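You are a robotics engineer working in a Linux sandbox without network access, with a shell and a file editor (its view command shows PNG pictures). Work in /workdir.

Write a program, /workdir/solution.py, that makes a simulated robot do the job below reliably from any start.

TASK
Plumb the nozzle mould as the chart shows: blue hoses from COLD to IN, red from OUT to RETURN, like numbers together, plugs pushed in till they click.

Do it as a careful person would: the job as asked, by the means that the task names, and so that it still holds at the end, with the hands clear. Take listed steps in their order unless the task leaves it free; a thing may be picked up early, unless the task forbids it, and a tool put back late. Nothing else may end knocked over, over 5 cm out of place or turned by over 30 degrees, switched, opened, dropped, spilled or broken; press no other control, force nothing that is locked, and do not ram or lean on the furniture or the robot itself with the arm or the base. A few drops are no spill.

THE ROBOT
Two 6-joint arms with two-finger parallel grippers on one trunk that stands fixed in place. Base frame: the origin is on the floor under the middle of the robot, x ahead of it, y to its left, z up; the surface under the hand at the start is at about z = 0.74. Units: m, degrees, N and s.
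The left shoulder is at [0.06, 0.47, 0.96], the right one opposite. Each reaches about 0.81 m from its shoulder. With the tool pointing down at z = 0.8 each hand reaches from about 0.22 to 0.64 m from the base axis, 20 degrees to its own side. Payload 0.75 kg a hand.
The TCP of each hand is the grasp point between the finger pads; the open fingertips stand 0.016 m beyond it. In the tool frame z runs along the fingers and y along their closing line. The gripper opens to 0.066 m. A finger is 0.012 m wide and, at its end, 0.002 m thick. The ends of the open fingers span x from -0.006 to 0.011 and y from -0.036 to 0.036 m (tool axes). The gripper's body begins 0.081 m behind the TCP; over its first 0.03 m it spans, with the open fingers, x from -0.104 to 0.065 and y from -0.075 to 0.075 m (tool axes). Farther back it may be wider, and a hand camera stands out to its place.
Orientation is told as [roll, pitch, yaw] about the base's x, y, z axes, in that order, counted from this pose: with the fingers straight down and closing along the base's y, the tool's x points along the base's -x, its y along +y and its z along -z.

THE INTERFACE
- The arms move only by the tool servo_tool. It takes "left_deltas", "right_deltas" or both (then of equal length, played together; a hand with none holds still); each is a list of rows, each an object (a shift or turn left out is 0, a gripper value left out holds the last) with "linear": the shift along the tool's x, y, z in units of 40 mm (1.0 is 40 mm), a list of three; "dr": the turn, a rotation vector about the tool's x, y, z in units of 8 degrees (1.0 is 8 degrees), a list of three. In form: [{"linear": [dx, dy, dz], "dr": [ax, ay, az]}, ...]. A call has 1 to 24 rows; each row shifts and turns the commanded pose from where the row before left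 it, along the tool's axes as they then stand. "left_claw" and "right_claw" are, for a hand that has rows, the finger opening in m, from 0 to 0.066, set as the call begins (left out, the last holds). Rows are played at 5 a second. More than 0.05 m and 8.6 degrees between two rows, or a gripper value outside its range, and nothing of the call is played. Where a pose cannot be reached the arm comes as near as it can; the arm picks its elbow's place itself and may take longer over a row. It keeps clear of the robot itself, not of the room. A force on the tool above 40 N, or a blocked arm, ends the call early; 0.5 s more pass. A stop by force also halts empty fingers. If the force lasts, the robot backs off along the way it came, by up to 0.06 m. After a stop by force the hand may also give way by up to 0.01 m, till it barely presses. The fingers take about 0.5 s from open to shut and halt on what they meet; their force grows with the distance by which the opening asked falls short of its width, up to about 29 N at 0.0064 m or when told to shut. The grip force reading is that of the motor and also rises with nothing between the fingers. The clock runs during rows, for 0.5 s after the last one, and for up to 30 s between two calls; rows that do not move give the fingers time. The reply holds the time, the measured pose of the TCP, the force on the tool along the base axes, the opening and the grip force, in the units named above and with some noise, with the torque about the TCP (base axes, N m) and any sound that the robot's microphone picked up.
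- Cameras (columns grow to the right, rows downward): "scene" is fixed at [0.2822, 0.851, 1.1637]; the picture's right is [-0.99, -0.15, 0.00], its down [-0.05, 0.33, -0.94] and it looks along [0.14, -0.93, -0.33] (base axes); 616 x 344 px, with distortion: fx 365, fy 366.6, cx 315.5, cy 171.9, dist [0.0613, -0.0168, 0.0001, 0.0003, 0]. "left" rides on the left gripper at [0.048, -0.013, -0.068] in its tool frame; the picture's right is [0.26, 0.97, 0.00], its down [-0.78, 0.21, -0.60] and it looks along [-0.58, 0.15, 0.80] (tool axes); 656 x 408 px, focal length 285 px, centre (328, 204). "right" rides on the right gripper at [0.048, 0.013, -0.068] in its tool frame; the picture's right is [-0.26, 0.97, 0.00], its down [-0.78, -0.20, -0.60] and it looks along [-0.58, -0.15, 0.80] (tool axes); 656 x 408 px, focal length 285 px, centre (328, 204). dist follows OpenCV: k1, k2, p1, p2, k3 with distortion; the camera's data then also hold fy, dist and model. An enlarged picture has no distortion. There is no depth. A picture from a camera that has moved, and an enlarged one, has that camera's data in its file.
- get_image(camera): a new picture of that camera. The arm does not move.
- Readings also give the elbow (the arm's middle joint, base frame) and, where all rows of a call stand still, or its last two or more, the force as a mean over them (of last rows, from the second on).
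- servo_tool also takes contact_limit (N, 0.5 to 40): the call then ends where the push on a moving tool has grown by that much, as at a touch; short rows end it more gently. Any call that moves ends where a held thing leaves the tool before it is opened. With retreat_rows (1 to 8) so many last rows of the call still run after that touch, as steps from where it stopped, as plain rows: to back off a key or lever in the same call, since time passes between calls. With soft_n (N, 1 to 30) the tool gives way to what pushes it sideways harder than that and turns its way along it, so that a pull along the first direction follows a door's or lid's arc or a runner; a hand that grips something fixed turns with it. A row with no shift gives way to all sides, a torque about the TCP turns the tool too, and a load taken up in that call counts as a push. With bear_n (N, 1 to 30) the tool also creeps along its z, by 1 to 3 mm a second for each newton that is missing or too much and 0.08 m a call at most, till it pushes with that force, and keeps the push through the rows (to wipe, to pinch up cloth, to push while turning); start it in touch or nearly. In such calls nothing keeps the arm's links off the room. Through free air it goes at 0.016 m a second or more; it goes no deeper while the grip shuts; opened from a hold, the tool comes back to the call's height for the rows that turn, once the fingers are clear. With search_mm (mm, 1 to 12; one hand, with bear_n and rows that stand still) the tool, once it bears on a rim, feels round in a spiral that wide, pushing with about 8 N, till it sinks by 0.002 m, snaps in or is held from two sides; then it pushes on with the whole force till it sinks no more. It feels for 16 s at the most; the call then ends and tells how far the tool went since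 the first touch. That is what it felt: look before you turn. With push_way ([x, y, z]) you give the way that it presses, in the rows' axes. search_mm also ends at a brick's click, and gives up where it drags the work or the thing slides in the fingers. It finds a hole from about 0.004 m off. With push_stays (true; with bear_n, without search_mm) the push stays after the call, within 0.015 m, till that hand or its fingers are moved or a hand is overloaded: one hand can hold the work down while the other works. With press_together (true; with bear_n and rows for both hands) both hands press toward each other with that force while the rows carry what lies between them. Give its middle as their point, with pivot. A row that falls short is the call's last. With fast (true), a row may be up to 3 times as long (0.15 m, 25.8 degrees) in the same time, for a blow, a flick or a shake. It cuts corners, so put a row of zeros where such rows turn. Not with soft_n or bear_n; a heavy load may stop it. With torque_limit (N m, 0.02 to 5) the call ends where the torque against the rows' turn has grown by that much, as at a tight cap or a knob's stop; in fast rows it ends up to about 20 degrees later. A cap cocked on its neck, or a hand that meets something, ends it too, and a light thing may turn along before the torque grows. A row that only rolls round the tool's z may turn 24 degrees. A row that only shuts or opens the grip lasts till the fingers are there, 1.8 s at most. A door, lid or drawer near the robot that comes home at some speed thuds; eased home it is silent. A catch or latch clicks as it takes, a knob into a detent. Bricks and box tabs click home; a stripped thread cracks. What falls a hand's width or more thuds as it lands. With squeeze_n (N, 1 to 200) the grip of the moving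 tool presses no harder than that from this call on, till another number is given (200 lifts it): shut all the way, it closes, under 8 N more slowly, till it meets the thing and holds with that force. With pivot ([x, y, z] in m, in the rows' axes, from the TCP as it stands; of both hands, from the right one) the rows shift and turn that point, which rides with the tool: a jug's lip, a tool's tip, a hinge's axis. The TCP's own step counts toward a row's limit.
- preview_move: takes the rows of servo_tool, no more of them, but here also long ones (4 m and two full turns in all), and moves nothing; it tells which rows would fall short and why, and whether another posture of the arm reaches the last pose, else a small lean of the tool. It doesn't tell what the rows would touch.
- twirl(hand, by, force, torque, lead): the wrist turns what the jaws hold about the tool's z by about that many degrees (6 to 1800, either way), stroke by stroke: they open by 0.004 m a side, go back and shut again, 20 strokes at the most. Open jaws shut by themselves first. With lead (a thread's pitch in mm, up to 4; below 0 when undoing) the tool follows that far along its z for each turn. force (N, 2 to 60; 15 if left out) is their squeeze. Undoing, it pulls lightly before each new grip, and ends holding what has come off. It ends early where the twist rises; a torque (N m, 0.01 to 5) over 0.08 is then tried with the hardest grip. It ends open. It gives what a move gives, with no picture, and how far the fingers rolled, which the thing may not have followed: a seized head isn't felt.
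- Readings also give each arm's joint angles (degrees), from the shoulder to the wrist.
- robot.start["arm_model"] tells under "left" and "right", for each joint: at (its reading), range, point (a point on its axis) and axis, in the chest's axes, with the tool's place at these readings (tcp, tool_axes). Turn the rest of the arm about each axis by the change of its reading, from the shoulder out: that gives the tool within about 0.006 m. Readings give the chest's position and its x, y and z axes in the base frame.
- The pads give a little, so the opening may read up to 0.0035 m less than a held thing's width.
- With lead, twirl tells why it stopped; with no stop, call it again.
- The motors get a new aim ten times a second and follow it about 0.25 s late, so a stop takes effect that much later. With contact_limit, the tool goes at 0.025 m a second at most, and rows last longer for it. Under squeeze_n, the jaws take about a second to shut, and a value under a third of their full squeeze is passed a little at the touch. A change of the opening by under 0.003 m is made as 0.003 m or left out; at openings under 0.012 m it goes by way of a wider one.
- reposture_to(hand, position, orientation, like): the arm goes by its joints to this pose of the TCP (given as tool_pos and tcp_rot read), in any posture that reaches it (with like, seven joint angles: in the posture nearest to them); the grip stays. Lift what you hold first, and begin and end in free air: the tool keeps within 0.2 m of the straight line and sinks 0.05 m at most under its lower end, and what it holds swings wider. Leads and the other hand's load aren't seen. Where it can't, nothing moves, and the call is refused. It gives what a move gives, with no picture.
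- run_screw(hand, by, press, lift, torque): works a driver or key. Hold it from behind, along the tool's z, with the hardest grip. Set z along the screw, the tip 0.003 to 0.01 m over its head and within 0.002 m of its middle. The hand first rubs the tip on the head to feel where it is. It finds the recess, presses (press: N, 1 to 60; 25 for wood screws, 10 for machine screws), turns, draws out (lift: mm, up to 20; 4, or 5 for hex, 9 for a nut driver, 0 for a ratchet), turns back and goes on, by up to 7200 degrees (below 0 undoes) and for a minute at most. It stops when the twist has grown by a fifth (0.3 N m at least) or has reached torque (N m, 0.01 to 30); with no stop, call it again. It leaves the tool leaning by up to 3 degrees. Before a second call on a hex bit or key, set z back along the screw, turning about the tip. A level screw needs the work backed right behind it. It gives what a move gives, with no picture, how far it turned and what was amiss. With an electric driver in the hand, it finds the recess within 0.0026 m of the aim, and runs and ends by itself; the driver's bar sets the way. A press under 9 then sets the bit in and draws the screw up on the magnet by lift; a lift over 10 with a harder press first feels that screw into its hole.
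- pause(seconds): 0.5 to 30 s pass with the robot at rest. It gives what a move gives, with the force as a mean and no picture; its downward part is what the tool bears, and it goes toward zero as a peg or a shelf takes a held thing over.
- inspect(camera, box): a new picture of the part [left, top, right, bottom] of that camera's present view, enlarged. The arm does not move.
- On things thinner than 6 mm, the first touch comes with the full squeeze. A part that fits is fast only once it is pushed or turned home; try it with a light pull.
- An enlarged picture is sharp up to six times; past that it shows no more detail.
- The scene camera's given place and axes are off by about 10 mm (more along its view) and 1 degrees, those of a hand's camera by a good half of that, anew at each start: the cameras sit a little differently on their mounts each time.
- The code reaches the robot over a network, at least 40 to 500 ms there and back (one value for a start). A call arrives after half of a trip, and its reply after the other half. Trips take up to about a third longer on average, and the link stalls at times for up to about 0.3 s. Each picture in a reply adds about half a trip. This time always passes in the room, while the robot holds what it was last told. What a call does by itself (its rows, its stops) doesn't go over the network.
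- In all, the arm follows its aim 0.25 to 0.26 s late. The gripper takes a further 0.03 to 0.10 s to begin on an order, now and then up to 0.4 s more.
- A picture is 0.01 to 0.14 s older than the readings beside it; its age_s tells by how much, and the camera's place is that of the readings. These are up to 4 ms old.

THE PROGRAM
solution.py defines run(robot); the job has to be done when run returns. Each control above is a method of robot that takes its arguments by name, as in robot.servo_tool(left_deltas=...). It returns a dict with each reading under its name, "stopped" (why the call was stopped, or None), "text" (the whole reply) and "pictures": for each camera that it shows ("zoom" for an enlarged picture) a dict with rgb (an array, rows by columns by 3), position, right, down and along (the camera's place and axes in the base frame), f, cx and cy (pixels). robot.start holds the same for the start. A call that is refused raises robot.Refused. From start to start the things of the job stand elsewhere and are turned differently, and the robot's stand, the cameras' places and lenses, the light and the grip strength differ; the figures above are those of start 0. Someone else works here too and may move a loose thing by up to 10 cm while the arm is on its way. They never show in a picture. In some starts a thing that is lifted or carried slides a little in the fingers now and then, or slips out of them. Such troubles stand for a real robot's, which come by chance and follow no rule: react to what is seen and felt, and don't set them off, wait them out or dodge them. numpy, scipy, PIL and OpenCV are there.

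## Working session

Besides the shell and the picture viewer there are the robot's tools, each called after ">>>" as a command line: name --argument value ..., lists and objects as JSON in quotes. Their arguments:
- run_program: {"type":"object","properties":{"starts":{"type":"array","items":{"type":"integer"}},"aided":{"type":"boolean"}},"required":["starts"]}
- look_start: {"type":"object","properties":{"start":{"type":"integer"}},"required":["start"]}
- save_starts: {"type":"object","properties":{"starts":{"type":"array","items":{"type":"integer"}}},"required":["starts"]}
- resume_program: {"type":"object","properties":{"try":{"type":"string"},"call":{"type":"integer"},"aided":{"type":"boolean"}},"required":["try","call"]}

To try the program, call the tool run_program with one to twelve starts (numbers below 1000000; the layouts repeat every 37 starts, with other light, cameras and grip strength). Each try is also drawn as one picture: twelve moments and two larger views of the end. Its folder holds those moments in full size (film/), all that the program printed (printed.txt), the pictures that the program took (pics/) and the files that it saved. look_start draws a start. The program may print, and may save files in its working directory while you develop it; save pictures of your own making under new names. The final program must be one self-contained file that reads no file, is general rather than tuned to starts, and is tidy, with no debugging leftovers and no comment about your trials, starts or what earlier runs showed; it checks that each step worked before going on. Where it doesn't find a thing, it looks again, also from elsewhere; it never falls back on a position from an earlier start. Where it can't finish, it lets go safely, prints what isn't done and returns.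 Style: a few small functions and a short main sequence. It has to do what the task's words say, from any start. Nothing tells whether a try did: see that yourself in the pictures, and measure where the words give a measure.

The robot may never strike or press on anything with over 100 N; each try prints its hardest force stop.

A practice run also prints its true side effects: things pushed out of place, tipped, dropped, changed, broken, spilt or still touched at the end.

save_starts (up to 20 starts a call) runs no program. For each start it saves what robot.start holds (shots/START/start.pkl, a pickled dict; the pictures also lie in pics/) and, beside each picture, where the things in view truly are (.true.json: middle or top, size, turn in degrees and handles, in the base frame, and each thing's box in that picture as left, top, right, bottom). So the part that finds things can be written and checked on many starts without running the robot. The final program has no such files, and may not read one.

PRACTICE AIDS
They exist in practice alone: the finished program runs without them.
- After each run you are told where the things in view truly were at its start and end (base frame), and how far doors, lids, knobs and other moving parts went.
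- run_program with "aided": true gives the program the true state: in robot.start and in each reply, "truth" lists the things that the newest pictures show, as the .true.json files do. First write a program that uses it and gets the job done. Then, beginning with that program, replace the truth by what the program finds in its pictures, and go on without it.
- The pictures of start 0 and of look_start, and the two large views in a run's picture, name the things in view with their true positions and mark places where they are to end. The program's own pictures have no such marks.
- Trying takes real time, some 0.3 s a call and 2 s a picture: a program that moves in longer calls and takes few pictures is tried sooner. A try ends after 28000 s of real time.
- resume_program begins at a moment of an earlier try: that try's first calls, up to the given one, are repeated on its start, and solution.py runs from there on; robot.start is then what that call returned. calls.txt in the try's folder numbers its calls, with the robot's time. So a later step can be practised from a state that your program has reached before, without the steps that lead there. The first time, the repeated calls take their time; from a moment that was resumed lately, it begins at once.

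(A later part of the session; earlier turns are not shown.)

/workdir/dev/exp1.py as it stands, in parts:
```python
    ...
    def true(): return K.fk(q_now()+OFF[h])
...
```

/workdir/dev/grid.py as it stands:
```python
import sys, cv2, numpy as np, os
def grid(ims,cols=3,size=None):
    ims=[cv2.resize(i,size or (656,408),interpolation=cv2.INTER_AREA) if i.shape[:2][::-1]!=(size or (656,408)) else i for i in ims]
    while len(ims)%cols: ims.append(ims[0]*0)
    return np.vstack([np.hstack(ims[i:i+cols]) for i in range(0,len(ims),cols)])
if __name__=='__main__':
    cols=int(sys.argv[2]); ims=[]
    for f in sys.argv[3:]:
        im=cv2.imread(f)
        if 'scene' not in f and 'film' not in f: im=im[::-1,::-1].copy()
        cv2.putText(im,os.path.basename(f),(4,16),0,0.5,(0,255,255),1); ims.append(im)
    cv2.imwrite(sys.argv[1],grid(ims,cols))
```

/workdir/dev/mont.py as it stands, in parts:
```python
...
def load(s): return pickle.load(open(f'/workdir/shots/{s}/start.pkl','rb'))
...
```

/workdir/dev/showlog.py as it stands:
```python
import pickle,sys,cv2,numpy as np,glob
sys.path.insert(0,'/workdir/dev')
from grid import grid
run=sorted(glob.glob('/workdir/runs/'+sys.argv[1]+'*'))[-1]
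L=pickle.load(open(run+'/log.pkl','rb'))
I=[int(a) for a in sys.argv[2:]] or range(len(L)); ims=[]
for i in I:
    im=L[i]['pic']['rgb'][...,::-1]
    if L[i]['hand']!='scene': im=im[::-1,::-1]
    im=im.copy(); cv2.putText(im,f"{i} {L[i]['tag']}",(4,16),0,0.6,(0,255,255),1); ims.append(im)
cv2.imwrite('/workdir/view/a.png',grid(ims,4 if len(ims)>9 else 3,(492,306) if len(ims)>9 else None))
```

View /workdir/view/m.png

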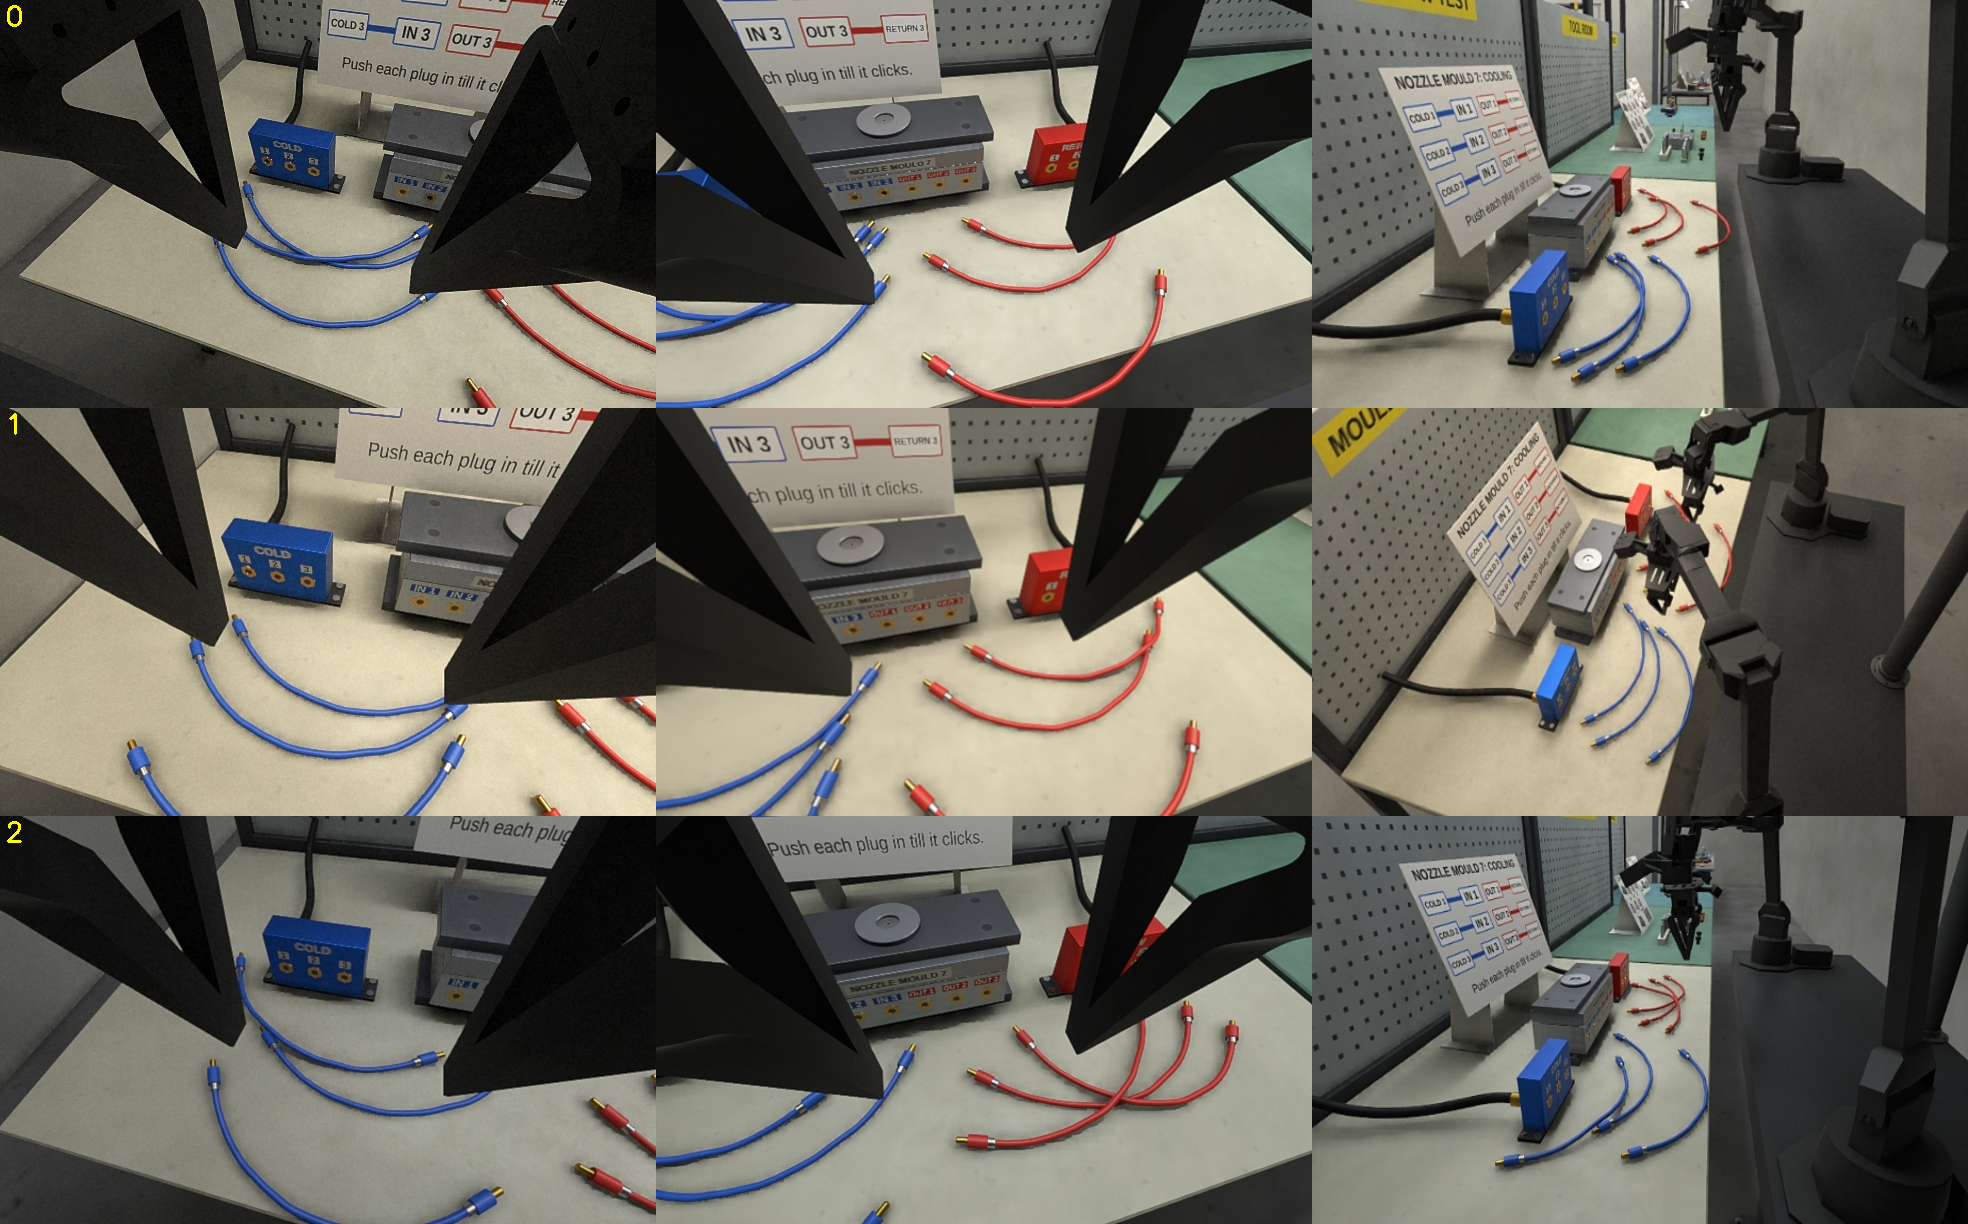

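View /workdir/view/a.png

```text
read_image /workdir/view/a.png failed: ret.returncode=1, ret.stderr=b'convert: the picture is 1968x4284 pixels; each side may be at most 4096\n'
```

View /workdir/view/lay.png

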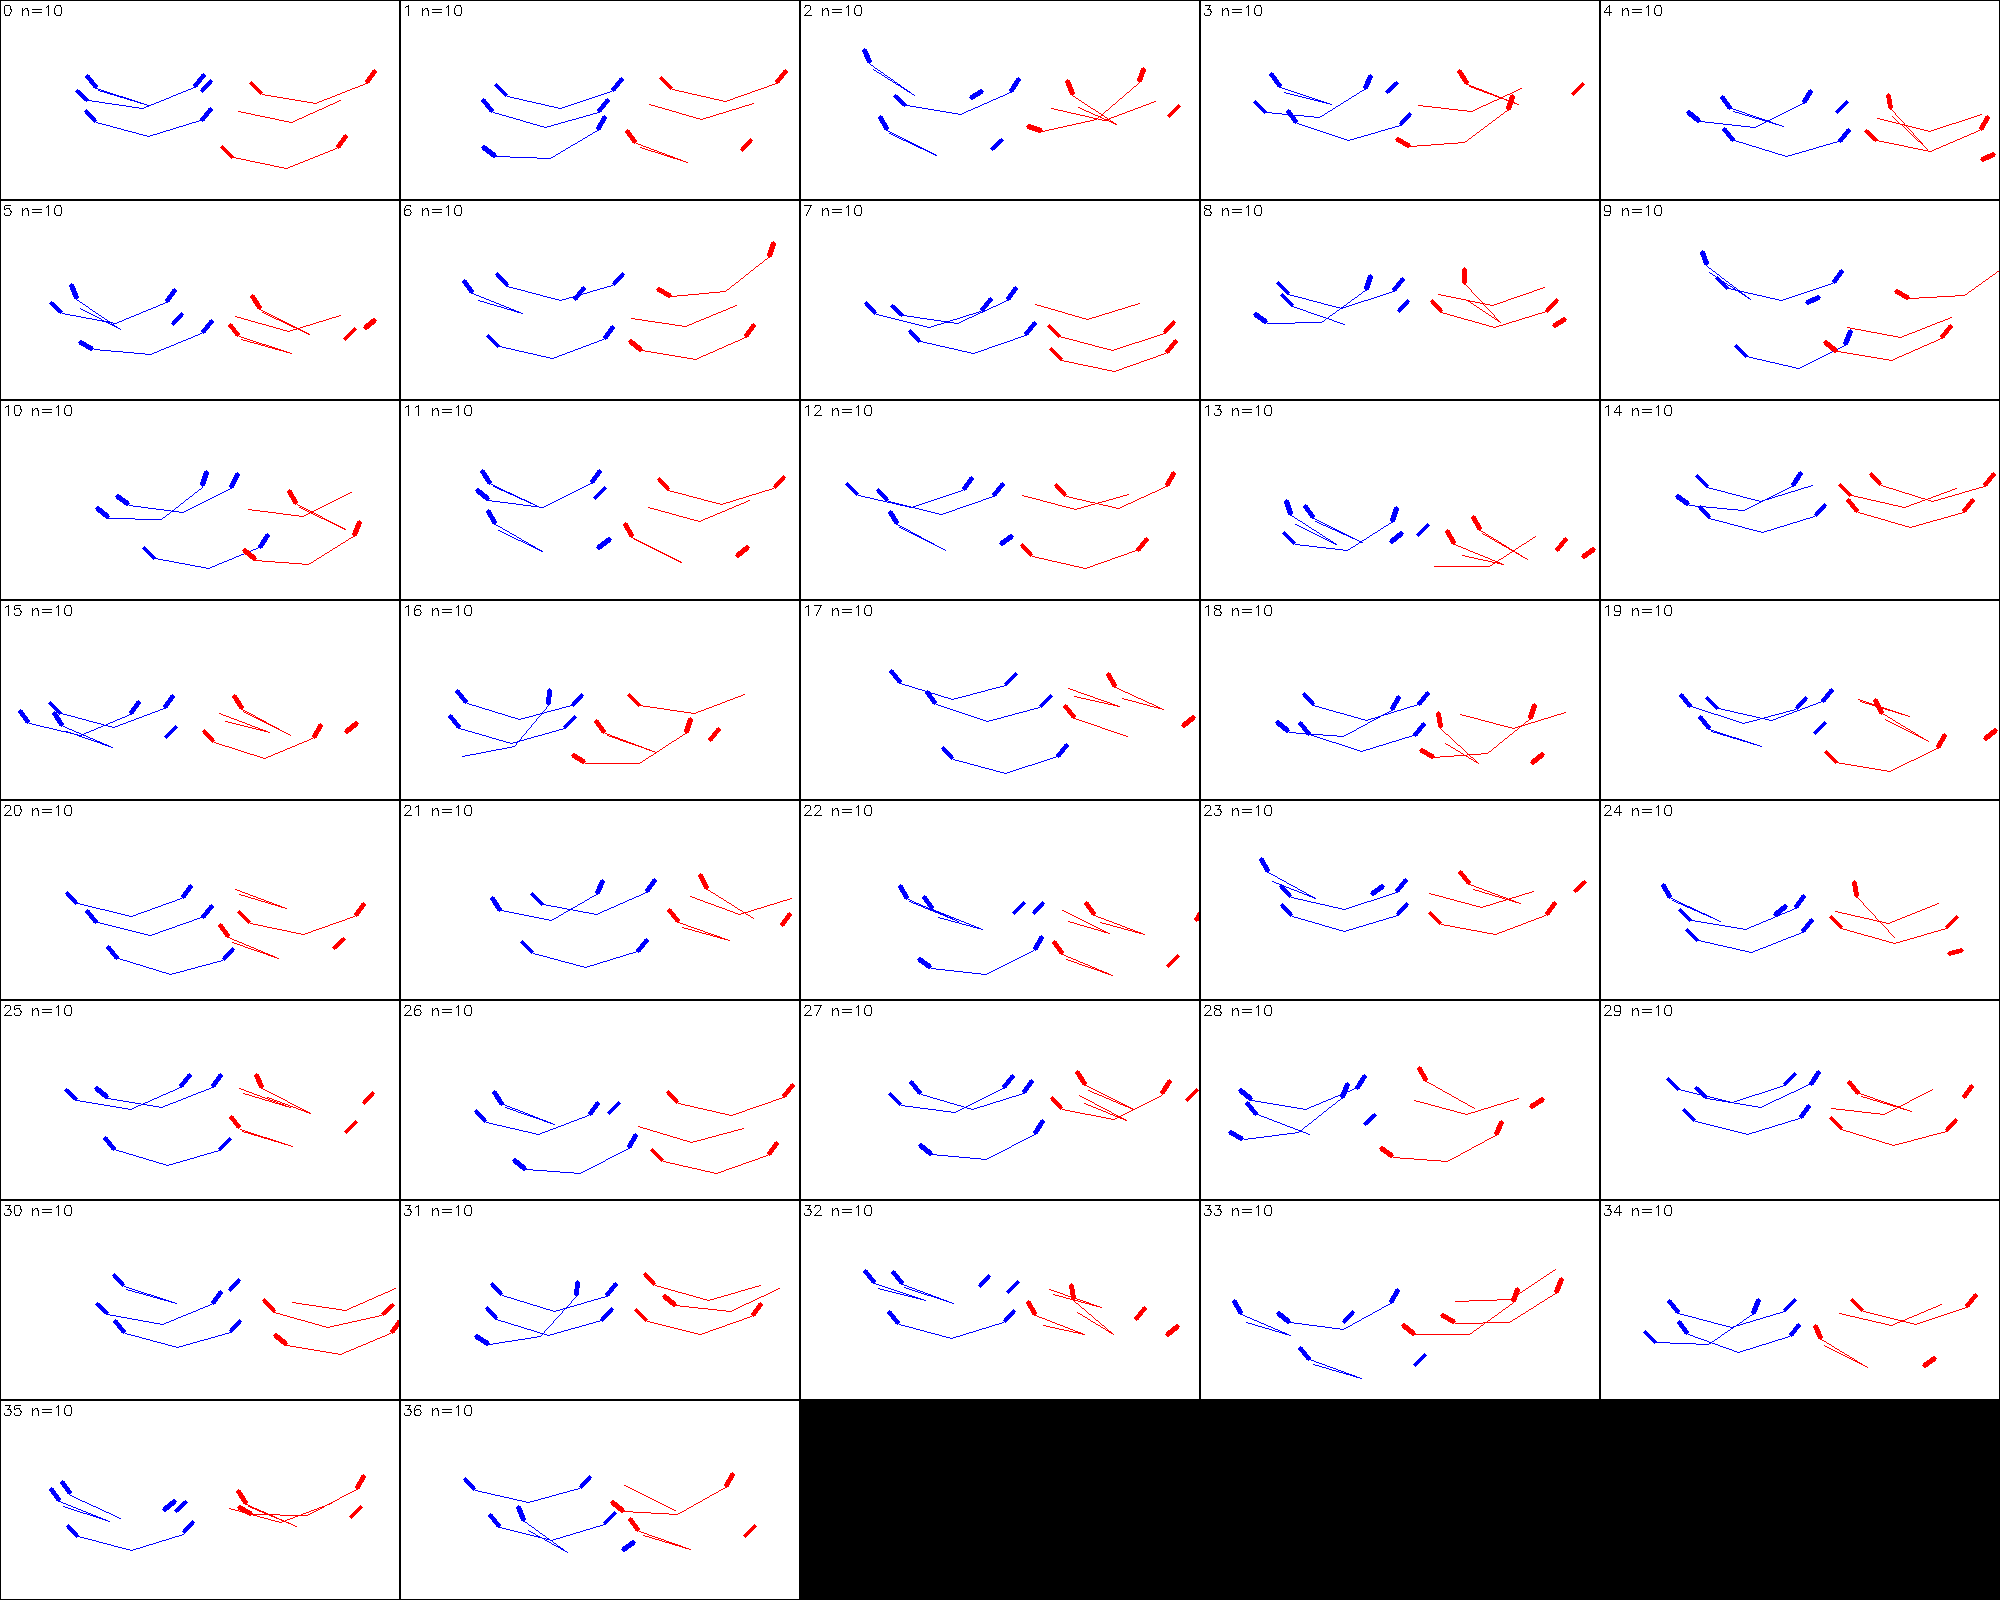

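```bash
cd /workdir; python3 -c "
import pickle
L=pickle.load(open('runs/007_start0/log.pkl','rb'))
for i,l in enumerate(L): print(i,l['hand'],l['tag'],l['box'],l['read']['left_tool_pos'],l['read']['left_tcp_rot'])
print(L[0]['pic'].keys(), L[0]['read'].keys())
"; python3 dev/showlog.py 007; cat dev/exp1.py; cat dev/t_arm.py
```

```text
0 left  None [0.394, 0.3303, 0.7879] [1.5, -19.6, 40.8]
1 left  None [0.3949, 0.3285, 0.7591] [1.7, -19.8, 40.4]
2 left  None [0.3977, 0.3297, 0.759] [1.7, -20.2, 40.8]
3 left  [228, 60, 428, 260] [0.3977, 0.3297, 0.759] [1.7, -20.2, 40.8]
4 left  None [0.3929, 0.33, 0.8143] [2.1, -19.5, 40.8]
5 scene  None [0.3929, 0.33, 0.8143] [2.1, -19.5, 40.8]
6 left  None [0.483, 0.3059, 0.8223] [0.9, -18.6, -0.9]
7 scene  None [0.483, 0.3059, 0.8223] [0.9, -18.6, -0.9]
8 left  None [0.4978, 0.3069, 0.7987] [1.0, -18.5, -1.1]
9 left  [228, 100, 428, 260] [0.4978, 0.3069, 0.7987] [1.0, -18.5, -1.1]
10 left  None [0.5099, 0.3066, 0.7992] [0.8, -18.6, -0.9]
11 left  [228, 100, 428, 260] [0.5099, 0.3066, 0.7992] [0.8, -18.6, -0.9]
12 scene  None [0.5099, 0.3066, 0.7992] [0.8, -18.6, -0.9]
13 left  None [0.5279, 0.3032, 0.797] [1.3, -16.0, -0.9]
14 left  [228, 100, 428, 260] [0.5279, 0.3032, 0.797] [1.3, -16.0, -0.9]
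15 scene  None [0.5279, 0.3032, 0.797] [1.3, -16.0, -0.9]
16 left  None [0.5278, 0.3033, 0.7972] [1.4, -15.9, -0.9]
17 left  None [0.5103, 0.3044, 0.8534] [1.6, -15.6, -0.8]
18 scene  None [0.5103, 0.3044, 0.8534] [1.6, -15.6, -0.8]
19 left  None [0.327, 0.2064, 0.9778] [1.1, 6.4, -1.7]
20 scene  None [0.327, 0.2064, 0.9778] [1.1, 6.4, -1.7]
dict_keys(['position', 'right', 'down', 'along', 'f', 'cx', 'cy', 'age_s', 'rgb']) dict_keys(['stopped', 'time_s', 'left_tool_pos', 'left_tcp_rot', 'left_ft_force', 'left_torque', 'left_grip_width', 'left_gripper_force', 'left_joint angles', 'left_elbow', 'right_tool_pos', 'right_tcp_rot', 'right_ft_force', 'right_torque', 'right_grip_width', 'right_gripper_force', 'right_joint angles', 'right_elbow', "left joints allow a turn about the tool's z of", 'chest position', 'chest axes', 'truth'])
OFF={'left':np.radians([0.59,0.04,0.38,-0.49,-1.61,2.28]),'right':np.radians([0.13,0.26,-0.39,-1.62,0.99,-0.68])}
def things(r):
    t=r.get('truth'); return t if isinstance(t,list) else t['things']
def run(robot):
    b=B(robot); h='left'; K=Kin(robot.start,h)
    def q_now(): 
        return K.ik(*pose(b.r,h),np.radians(np.array(b.r[h+'_joint angles'])[J]))[0]
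    def true(): return K.fk(q_now()+OFF[h])
    def goto(p,R,n=1,tol=0.001,**k):
        qt=K.ik(np.array(p),R,q_now())[0]-OFF[h]; pt,Rt=K.fk(qt)
        b.go(h,pt,Rt,quiet=True,**k)
        for i in range(n):
            e=pt-pose(b.r,h)[0]
            print('   err',np.round((true()[0]-p)*1000,1),b.r['stopped'],b.r[h+'_ft_force'])
            if np.linalg.norm(e)<tol or i==n-1: break
            b.go(h,b.cmd[h][0]+e,Rt,quiet=True)
    def show():
        b.snap('scene'); print([(t['centre'],t.get('yaw'),t.get('tilt')) for t in things(b.log[-1]) if t['name']=='blue hose plug'])
    c=np.array([0.404,0.332,0.7475]); yaw=42; a=np.array([np.cos(np.radians(yaw)),np.sin(np.radians(yaw)),0]); Z=np.array([0,0,1.])
    R=ori(yaw,20); p=c-0.009*a-R[:,2]*0.0105
    goto(p+Z*0.08,R,left_claw=0.04)
    goto(p+Z*0.03,R,4); b.snap(h)
    goto(p,R,4,step=0.01); b.snap(h)
    b.go(h,*b.cmd[h],left_claw=0.0); b.go(h,*b.cmd[h]); b.snap(h); b.snap(h,[228,60,428,260])
    goto(p+Z*0.06,R,step=0.02); b.snap(h); show()
    S=np.array([0.55,0.30,0.79]); X=np.array([1.,0,0]); R=ori(0,20); p=S-0.028*X-R[:,2]*0.0105
    goto(p-0.03*X+Z*0.02,R,step=0.02); b.snap(h); show()
    goto(p-0.02*X,R,6); b.snap(h); b.snap(h,[228,100,428,260])
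    goto(p-0.008*X,R,6); b.snap(h); b.snap(h,[228,100,428,260]); show()
    r=robot.servo_tool(left_deltas=[{'linear':[0,0,0]}]*3,bear_n=20,search_mm=5,push_way=(R.T@X).tolist()); b.r=r
    print(r['text']); print(true()[0]-p)
    b.snap(h); b.snap(h,[228,100,428,260]); show()
    b.cmd[h]=pose(r,h)
    b.go(h,*b.cmd[h],left_claw=0.03); b.go(h,*b.cmd[h]); b.snap(h)
    b.go(h,b.cmd[h][0]+[-0.02,0,0.06],b.cmd[h][1]); b.snap(h); show()
    goto([0.33,0.2,0.98],ori(0,-5),left_claw=0.066); b.snap(h); show()
    b.save()
import sys,pickle,types,time
exec(open('src/a_arm.py').read())
np.set_printoptions(precision=3,suppress=True,linewidth=200)
for s in (0,5):
  st=pickle.load(open(f'shots/{s}/start.pkl','rb')); rb=types.SimpleNamespace(start=st)
  for h in('left','right'):
    a=Arm(rb,h); print(a.points,a.axes,a.tcp); 
    q=a.joints(); print(np.degrees(q),st[h+'_joint angles'])
    rng=np.random.default_rng(0); t=time.time()
    for i in range(4):
        q=np.radians([30,20,100,0,50,30])+rng.normal(size=6)*0.4
        if i==3: q[4]=-0.5
        print(np.degrees(q),np.degrees(a.solve(*a.chain(q)[:2],flip=np.sign(q[4]))-q))
    print(time.time()-t)
```

View /workdir/view/a.png

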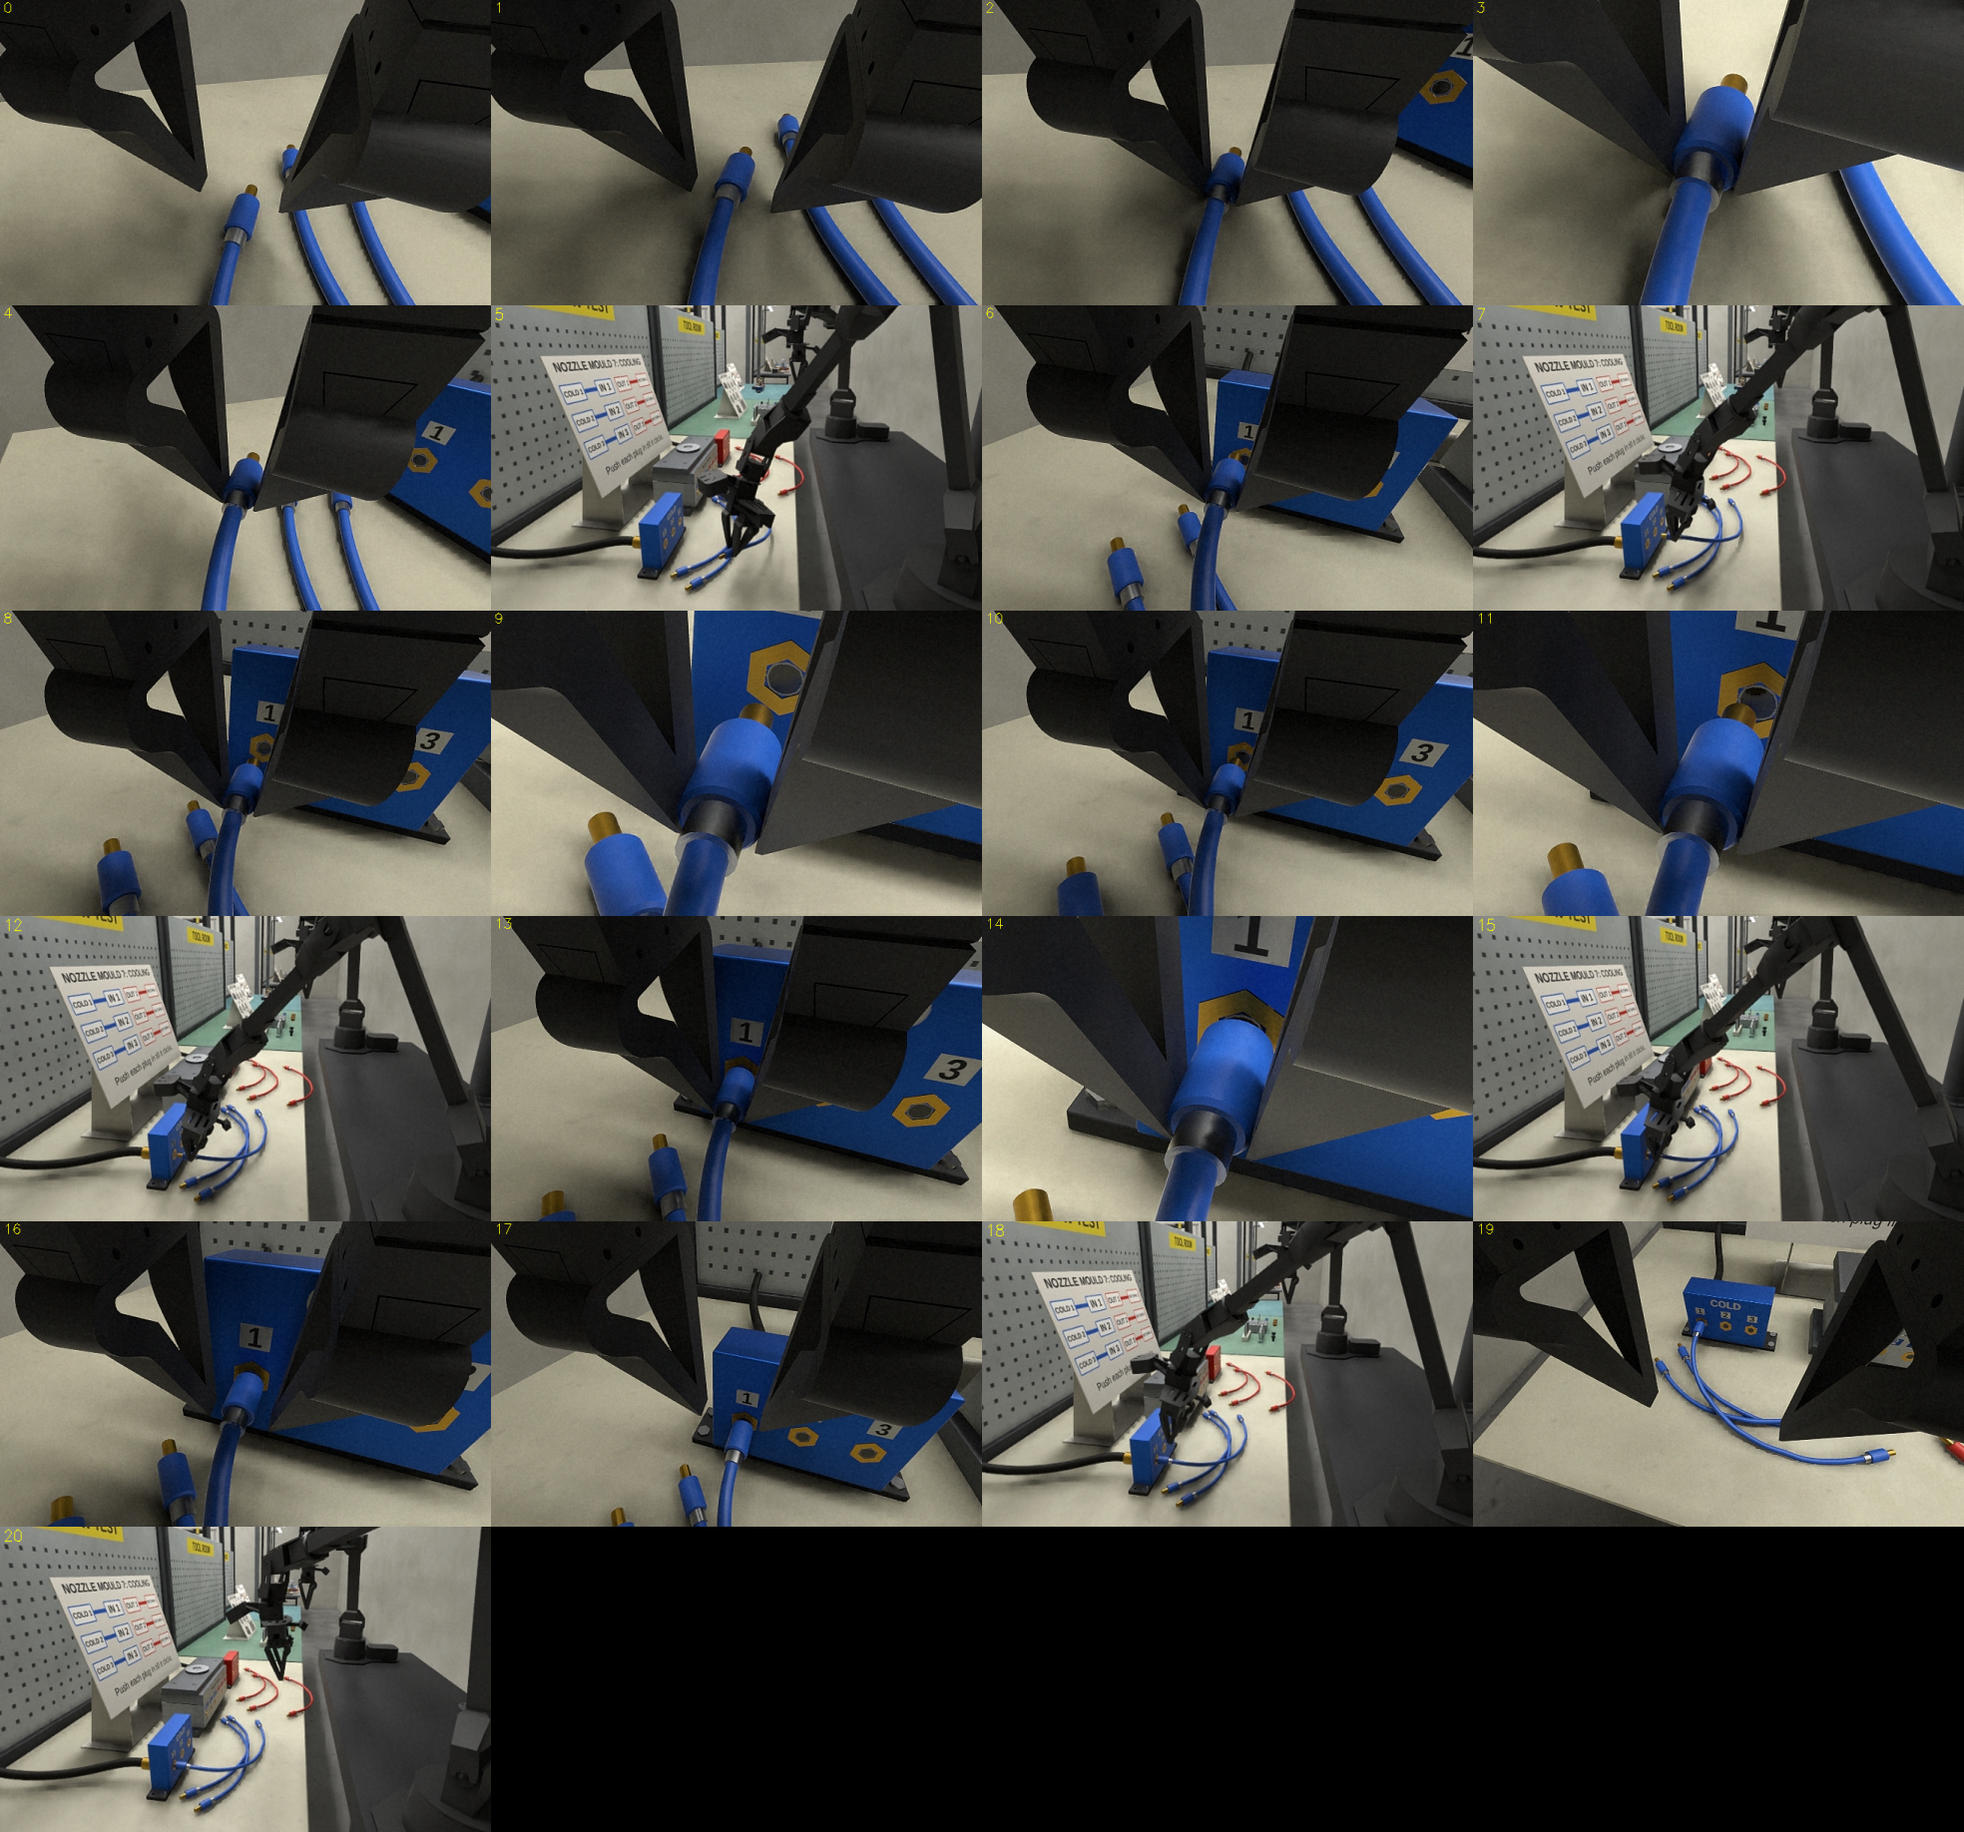

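```bash
cd /workdir; df -h . | tail -1; cat > dev/col.py <<'E'
import pickle,numpy as np,cv2,json,sys
sys.path.insert(0,'dev'); from grid import grid
np.set_printoptions(precision=3,suppress=True,linewidth=200)
ims=[]
for s in range(37):
    st=pickle.load(open(f'shots/{s}/start.pkl','rb'))
    z=[t['centre'][2] for t in json.load(open(f'shots/{s}/pics/000_scene.true.json'))['things'] if 'plug' in t['name']]
    p=st['pictures']['left']
    print(s,np.median(z),st['chest position'],st['arm_model']['left']['point'][0],p['f'],p['rgb'].shape[:2],p.get('dist'),st['left_tool_pos'],np.median(p['rgb'][20:60,300:400].reshape(-1,3),0),np.median(st['pictures']['right']['rgb'][20:60,300:400].reshape(-1,3),0))
    if s<12:
      for h in('left','right'):
        r,g,b=cv2.split(cv2.GaussianBlur(st['pictures'][h]['rgb'].astype(np.float32),(0,0),0.6))
        top=np.maximum(np.maximum(r,g),b)+25
        m=np.dstack([np.minimum(b-r,2*(b-g)),np.minimum(r,g)-b,np.minimum(r-g,r-2*g+b)])/top[...,None]
        ims.append(np.clip(m*400,0,255).astype(np.uint8)[::-1,::-1].copy())
cv2.imwrite('view/a.png',grid(ims,4,(492,306)))
E
python3 dev/col.py
```

```text
/dev/vda        252G  1.7G   80G   3% /
0 0.748 [-0.0, -0.0, 0.9601] [0.06, 0.47, -0.0481] 284.6 (408, 656) None [0.2685, 0.1066, 1.0729] [182. 177. 154.] [211.  202.5 182. ]
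1 0.748 [-0.0001, 0.0, 0.96] [0.06, 0.47, -0.0481] 284.6 (408, 656) None [0.3302, 0.1252, 1.0334] [202. 191. 161.] [216. 207. 178.]
2 0.748 [0.0002, 0.0002, 0.96] [0.06, 0.47, -0.048] 284.6 (408, 656) None [0.3139, 0.1635, 1.0338] [139. 139. 129.] [168. 169. 155.]
3 0.748 [0.0, 0.0001, 0.9599] [0.06, 0.47, -0.048] 284.6 (408, 656) None [0.3258, 0.1354, 1.0338] [170. 167. 150.] [254. 237. 202.]
4 0.748 [0.0, -0.0001, 0.9601] [0.06, 0.47, -0.0481] 284.6 (408, 656) None [0.2878, 0.0214, 1.086] [161. 149. 129.] [230. 217. 190.]
5 0.748 [-0.0003, -0.0, 0.9601] [0.06, 0.47, -0.048] 284.6 (408, 656) None [0.3217, 0.1463, 1.0337] [193. 183. 160.] [218. 214. 192.]
6 0.748 [-0.0001, -0.0001, 0.9601] [0.06, 0.47, -0.0481] 284.6 (408, 656) None [0.3691, 0.196, 1.0342] [189. 192. 178.] [136.5 136.  120. ]
7 0.748 [-0.0001, 0.0001, 0.9599] [0.06, 0.47, -0.0481] 284.6 (408, 656) None [0.3329, 0.1173, 1.0337] [202. 189. 164.] [194. 197. 179.]
8 0.748 [-0.0, -0.0001, 0.9601] [0.06, 0.47, -0.0481] 284.6 (408, 656) None [0.3112, 0.167, 1.0938] [205. 192. 169.] [192. 184. 166.]
9 0.748 [-0.0002, -0.0001, 0.96] [0.06, 0.47, -0.048] 284.6 (408, 656) None [0.2815, 0.0632, 1.0675] [164. 166. 152.] [179. 171. 158.]
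10 0.748 [0.0001, 0.0, 0.96] [0.06, 0.47, -0.0481] 284.6 (408, 656) None [0.3323, 0.1188, 1.0333] [143. 139. 125.] [211. 201. 180.]
11 0.748 [0.0, -0.0, 0.96] [0.06, 0.47, -0.048] 284.6 (408, 656) None [0.33, 0.1255, 1.0332] [142. 138. 120.] [172. 178. 163.]
12 0.748 [-0.0001, 0.0, 0.9599] [0.06, 0.47, -0.048] 284.6 (408, 656) None [0.2573, 0.1324, 1.113] [175. 173. 158.] [176. 171. 151.]
13 0.748 [-0.0001, -0.0, 0.9602] [0.06, 0.47, -0.048] 284.6 (408, 656) None [0.3359, 0.1078, 1.0331] [229. 226. 201.] [157. 151. 132.]
14 0.748 [-0.0, 0.0001, 0.9601] [0.06, 0.47, -0.0481] 284.6 (408, 656) None [0.3342, 0.1146, 1.034] [187. 188. 176.] [217. 217. 208.]
15 0.748 [0.0, 0.0, 0.96] [0.06, 0.47, -0.048] 284.6 (408, 656) None [0.274, 0.2246, 1.1526] [172. 157. 131.] [197. 182. 154.]
16 0.748 [-0.0002, 0.0, 0.9601] [0.06, 0.47, -0.0481] 284.6 (408, 656) None [0.3925, 0.3206, 1.0993] [187. 177. 156.] [225. 212. 192.]
17 0.748 [0.0001, 0.0, 0.9602] [0.06, 0.47, -0.048] 284.6 (408, 656) None [0.347, 0.0623, 1.0324] [180. 177. 156.] [217. 216. 191.]
18 0.748 [-0.0001, 0.0, 0.96] [0.06, 0.47, -0.0481] 284.6 (408, 656) None [0.3453, 0.0699, 1.0326] [181. 173. 153.] [205. 196. 177.]
19 0.748 [-0.0001, 0.0001, 0.96] [0.06, 0.47, -0.0481] 284.6 (408, 656) None [0.3434, 0.0783, 1.0328] [136. 131. 115.] [196. 191. 173.]
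20 0.748 [-0.0, 0.0, 0.9599] [0.06, 0.47, -0.0481] 284.6 (408, 656) None [0.2595, 0.1274, 1.106] [45. 47. 43.] [102. 108. 121.]
21 0.748 [0.0, -0.0002, 0.96] [0.06, 0.47, -0.0481] 284.6 (408, 656) None [0.3432, 0.0826, 1.0331] [168. 161. 144.] [185. 180. 160.]
22 0.748 [-0.0001, -0.0002, 0.96] [0.06, 0.47, -0.048] 284.6 (408, 656) None [0.2758, 0.0872, 1.1016] [180. 183. 171.] [183. 165. 150.]
23 0.748 [0.0, 0.0001, 0.9601] [0.06, 0.47, -0.048] 284.6 (408, 656) None [0.3084, 0.1728, 1.1033] [193. 178. 155.] [209. 200. 177.]
24 0.748 [0.0001, -0.0001, 0.9601] [0.06, 0.47, -0.048] 284.6 (408, 656) None [0.3316, 0.12, 1.0337] [157. 196. 195.] [204. 190. 158.]
25 0.748 [0.0, 0.0002, 0.9599] [0.06, 0.47, -0.048] 284.6 (408, 656) None [0.3265, 0.1352, 1.034] [177. 166. 138.] [165. 158. 133.]
26 0.748 [0.0001, -0.0, 0.96] [0.06, 0.47, -0.048] 284.6 (408, 656) None [0.3282, 0.1301, 1.0334] [169. 153. 131.] [200. 199. 182.]
27 0.748 [0.0001, 0.0001, 0.9599] [0.06, 0.47, -0.048] 284.6 (408, 656) None [0.2736, 0.0925, 1.0821] [160. 167. 158.] [188. 186. 169.]
28 0.748 [0.0, -0.0001, 0.96] [0.06, 0.47, -0.048] 284.6 (408, 656) None [0.3152, 0.2753, 1.125] [180. 170. 152.] [199. 185. 155.]
29 0.748 [0.0001, -0.0001, 0.96] [0.06, 0.47, -0.048] 284.6 (408, 656) None [0.2669, 0.1102, 1.0969] [37. 37. 33.] [173.  167.5 149. ]
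30 0.748 [0.0, -0.0001, 0.96] [0.06, 0.47, -0.0481] 284.6 (408, 656) None [0.3445, 0.0758, 1.0336] [196. 182. 157.] [204. 200. 177.]
31 0.748 [0.0, -0.0001, 0.96] [0.06, 0.47, -0.0481] 284.6 (408, 656) None [0.3305, 0.1234, 1.0338] [115. 115. 126.] [194. 178. 150.]
32 0.748 [0.0, -0.0001, 0.9598] [0.06, 0.47, -0.048] 284.6 (408, 656) None [0.2597, 0.1274, 1.107] [53. 53. 49.] [56. 56. 52.]
33 0.748 [0.0, -0.0001, 0.9598] [0.06, 0.47, -0.048] 284.6 (408, 656) None [0.3222, 0.1443, 1.034] [169. 171. 156.] [166. 171. 163.]
34 0.748 [-0.0001, -0.0, 0.9599] [0.06, 0.47, -0.0481] 284.6 (408, 656) None [0.302, 0.185, 1.1163] [156. 154. 147.] [181. 172. 150.]
35 0.748 [-0.0001, 0.0002, 0.96] [0.06, 0.47, -0.048] 284.6 (408, 656) None [0.2888, 0.2045, 1.1104] [148. 155. 153.] [179. 178. 166.]
36 0.748 [0.0001, -0.0002, 0.9601] [0.06, 0.47, -0.0481] 284.6 (408, 656) None [0.3377, 0.1007, 1.0329] [193. 191. 175.] [210. 198. 174.]
```

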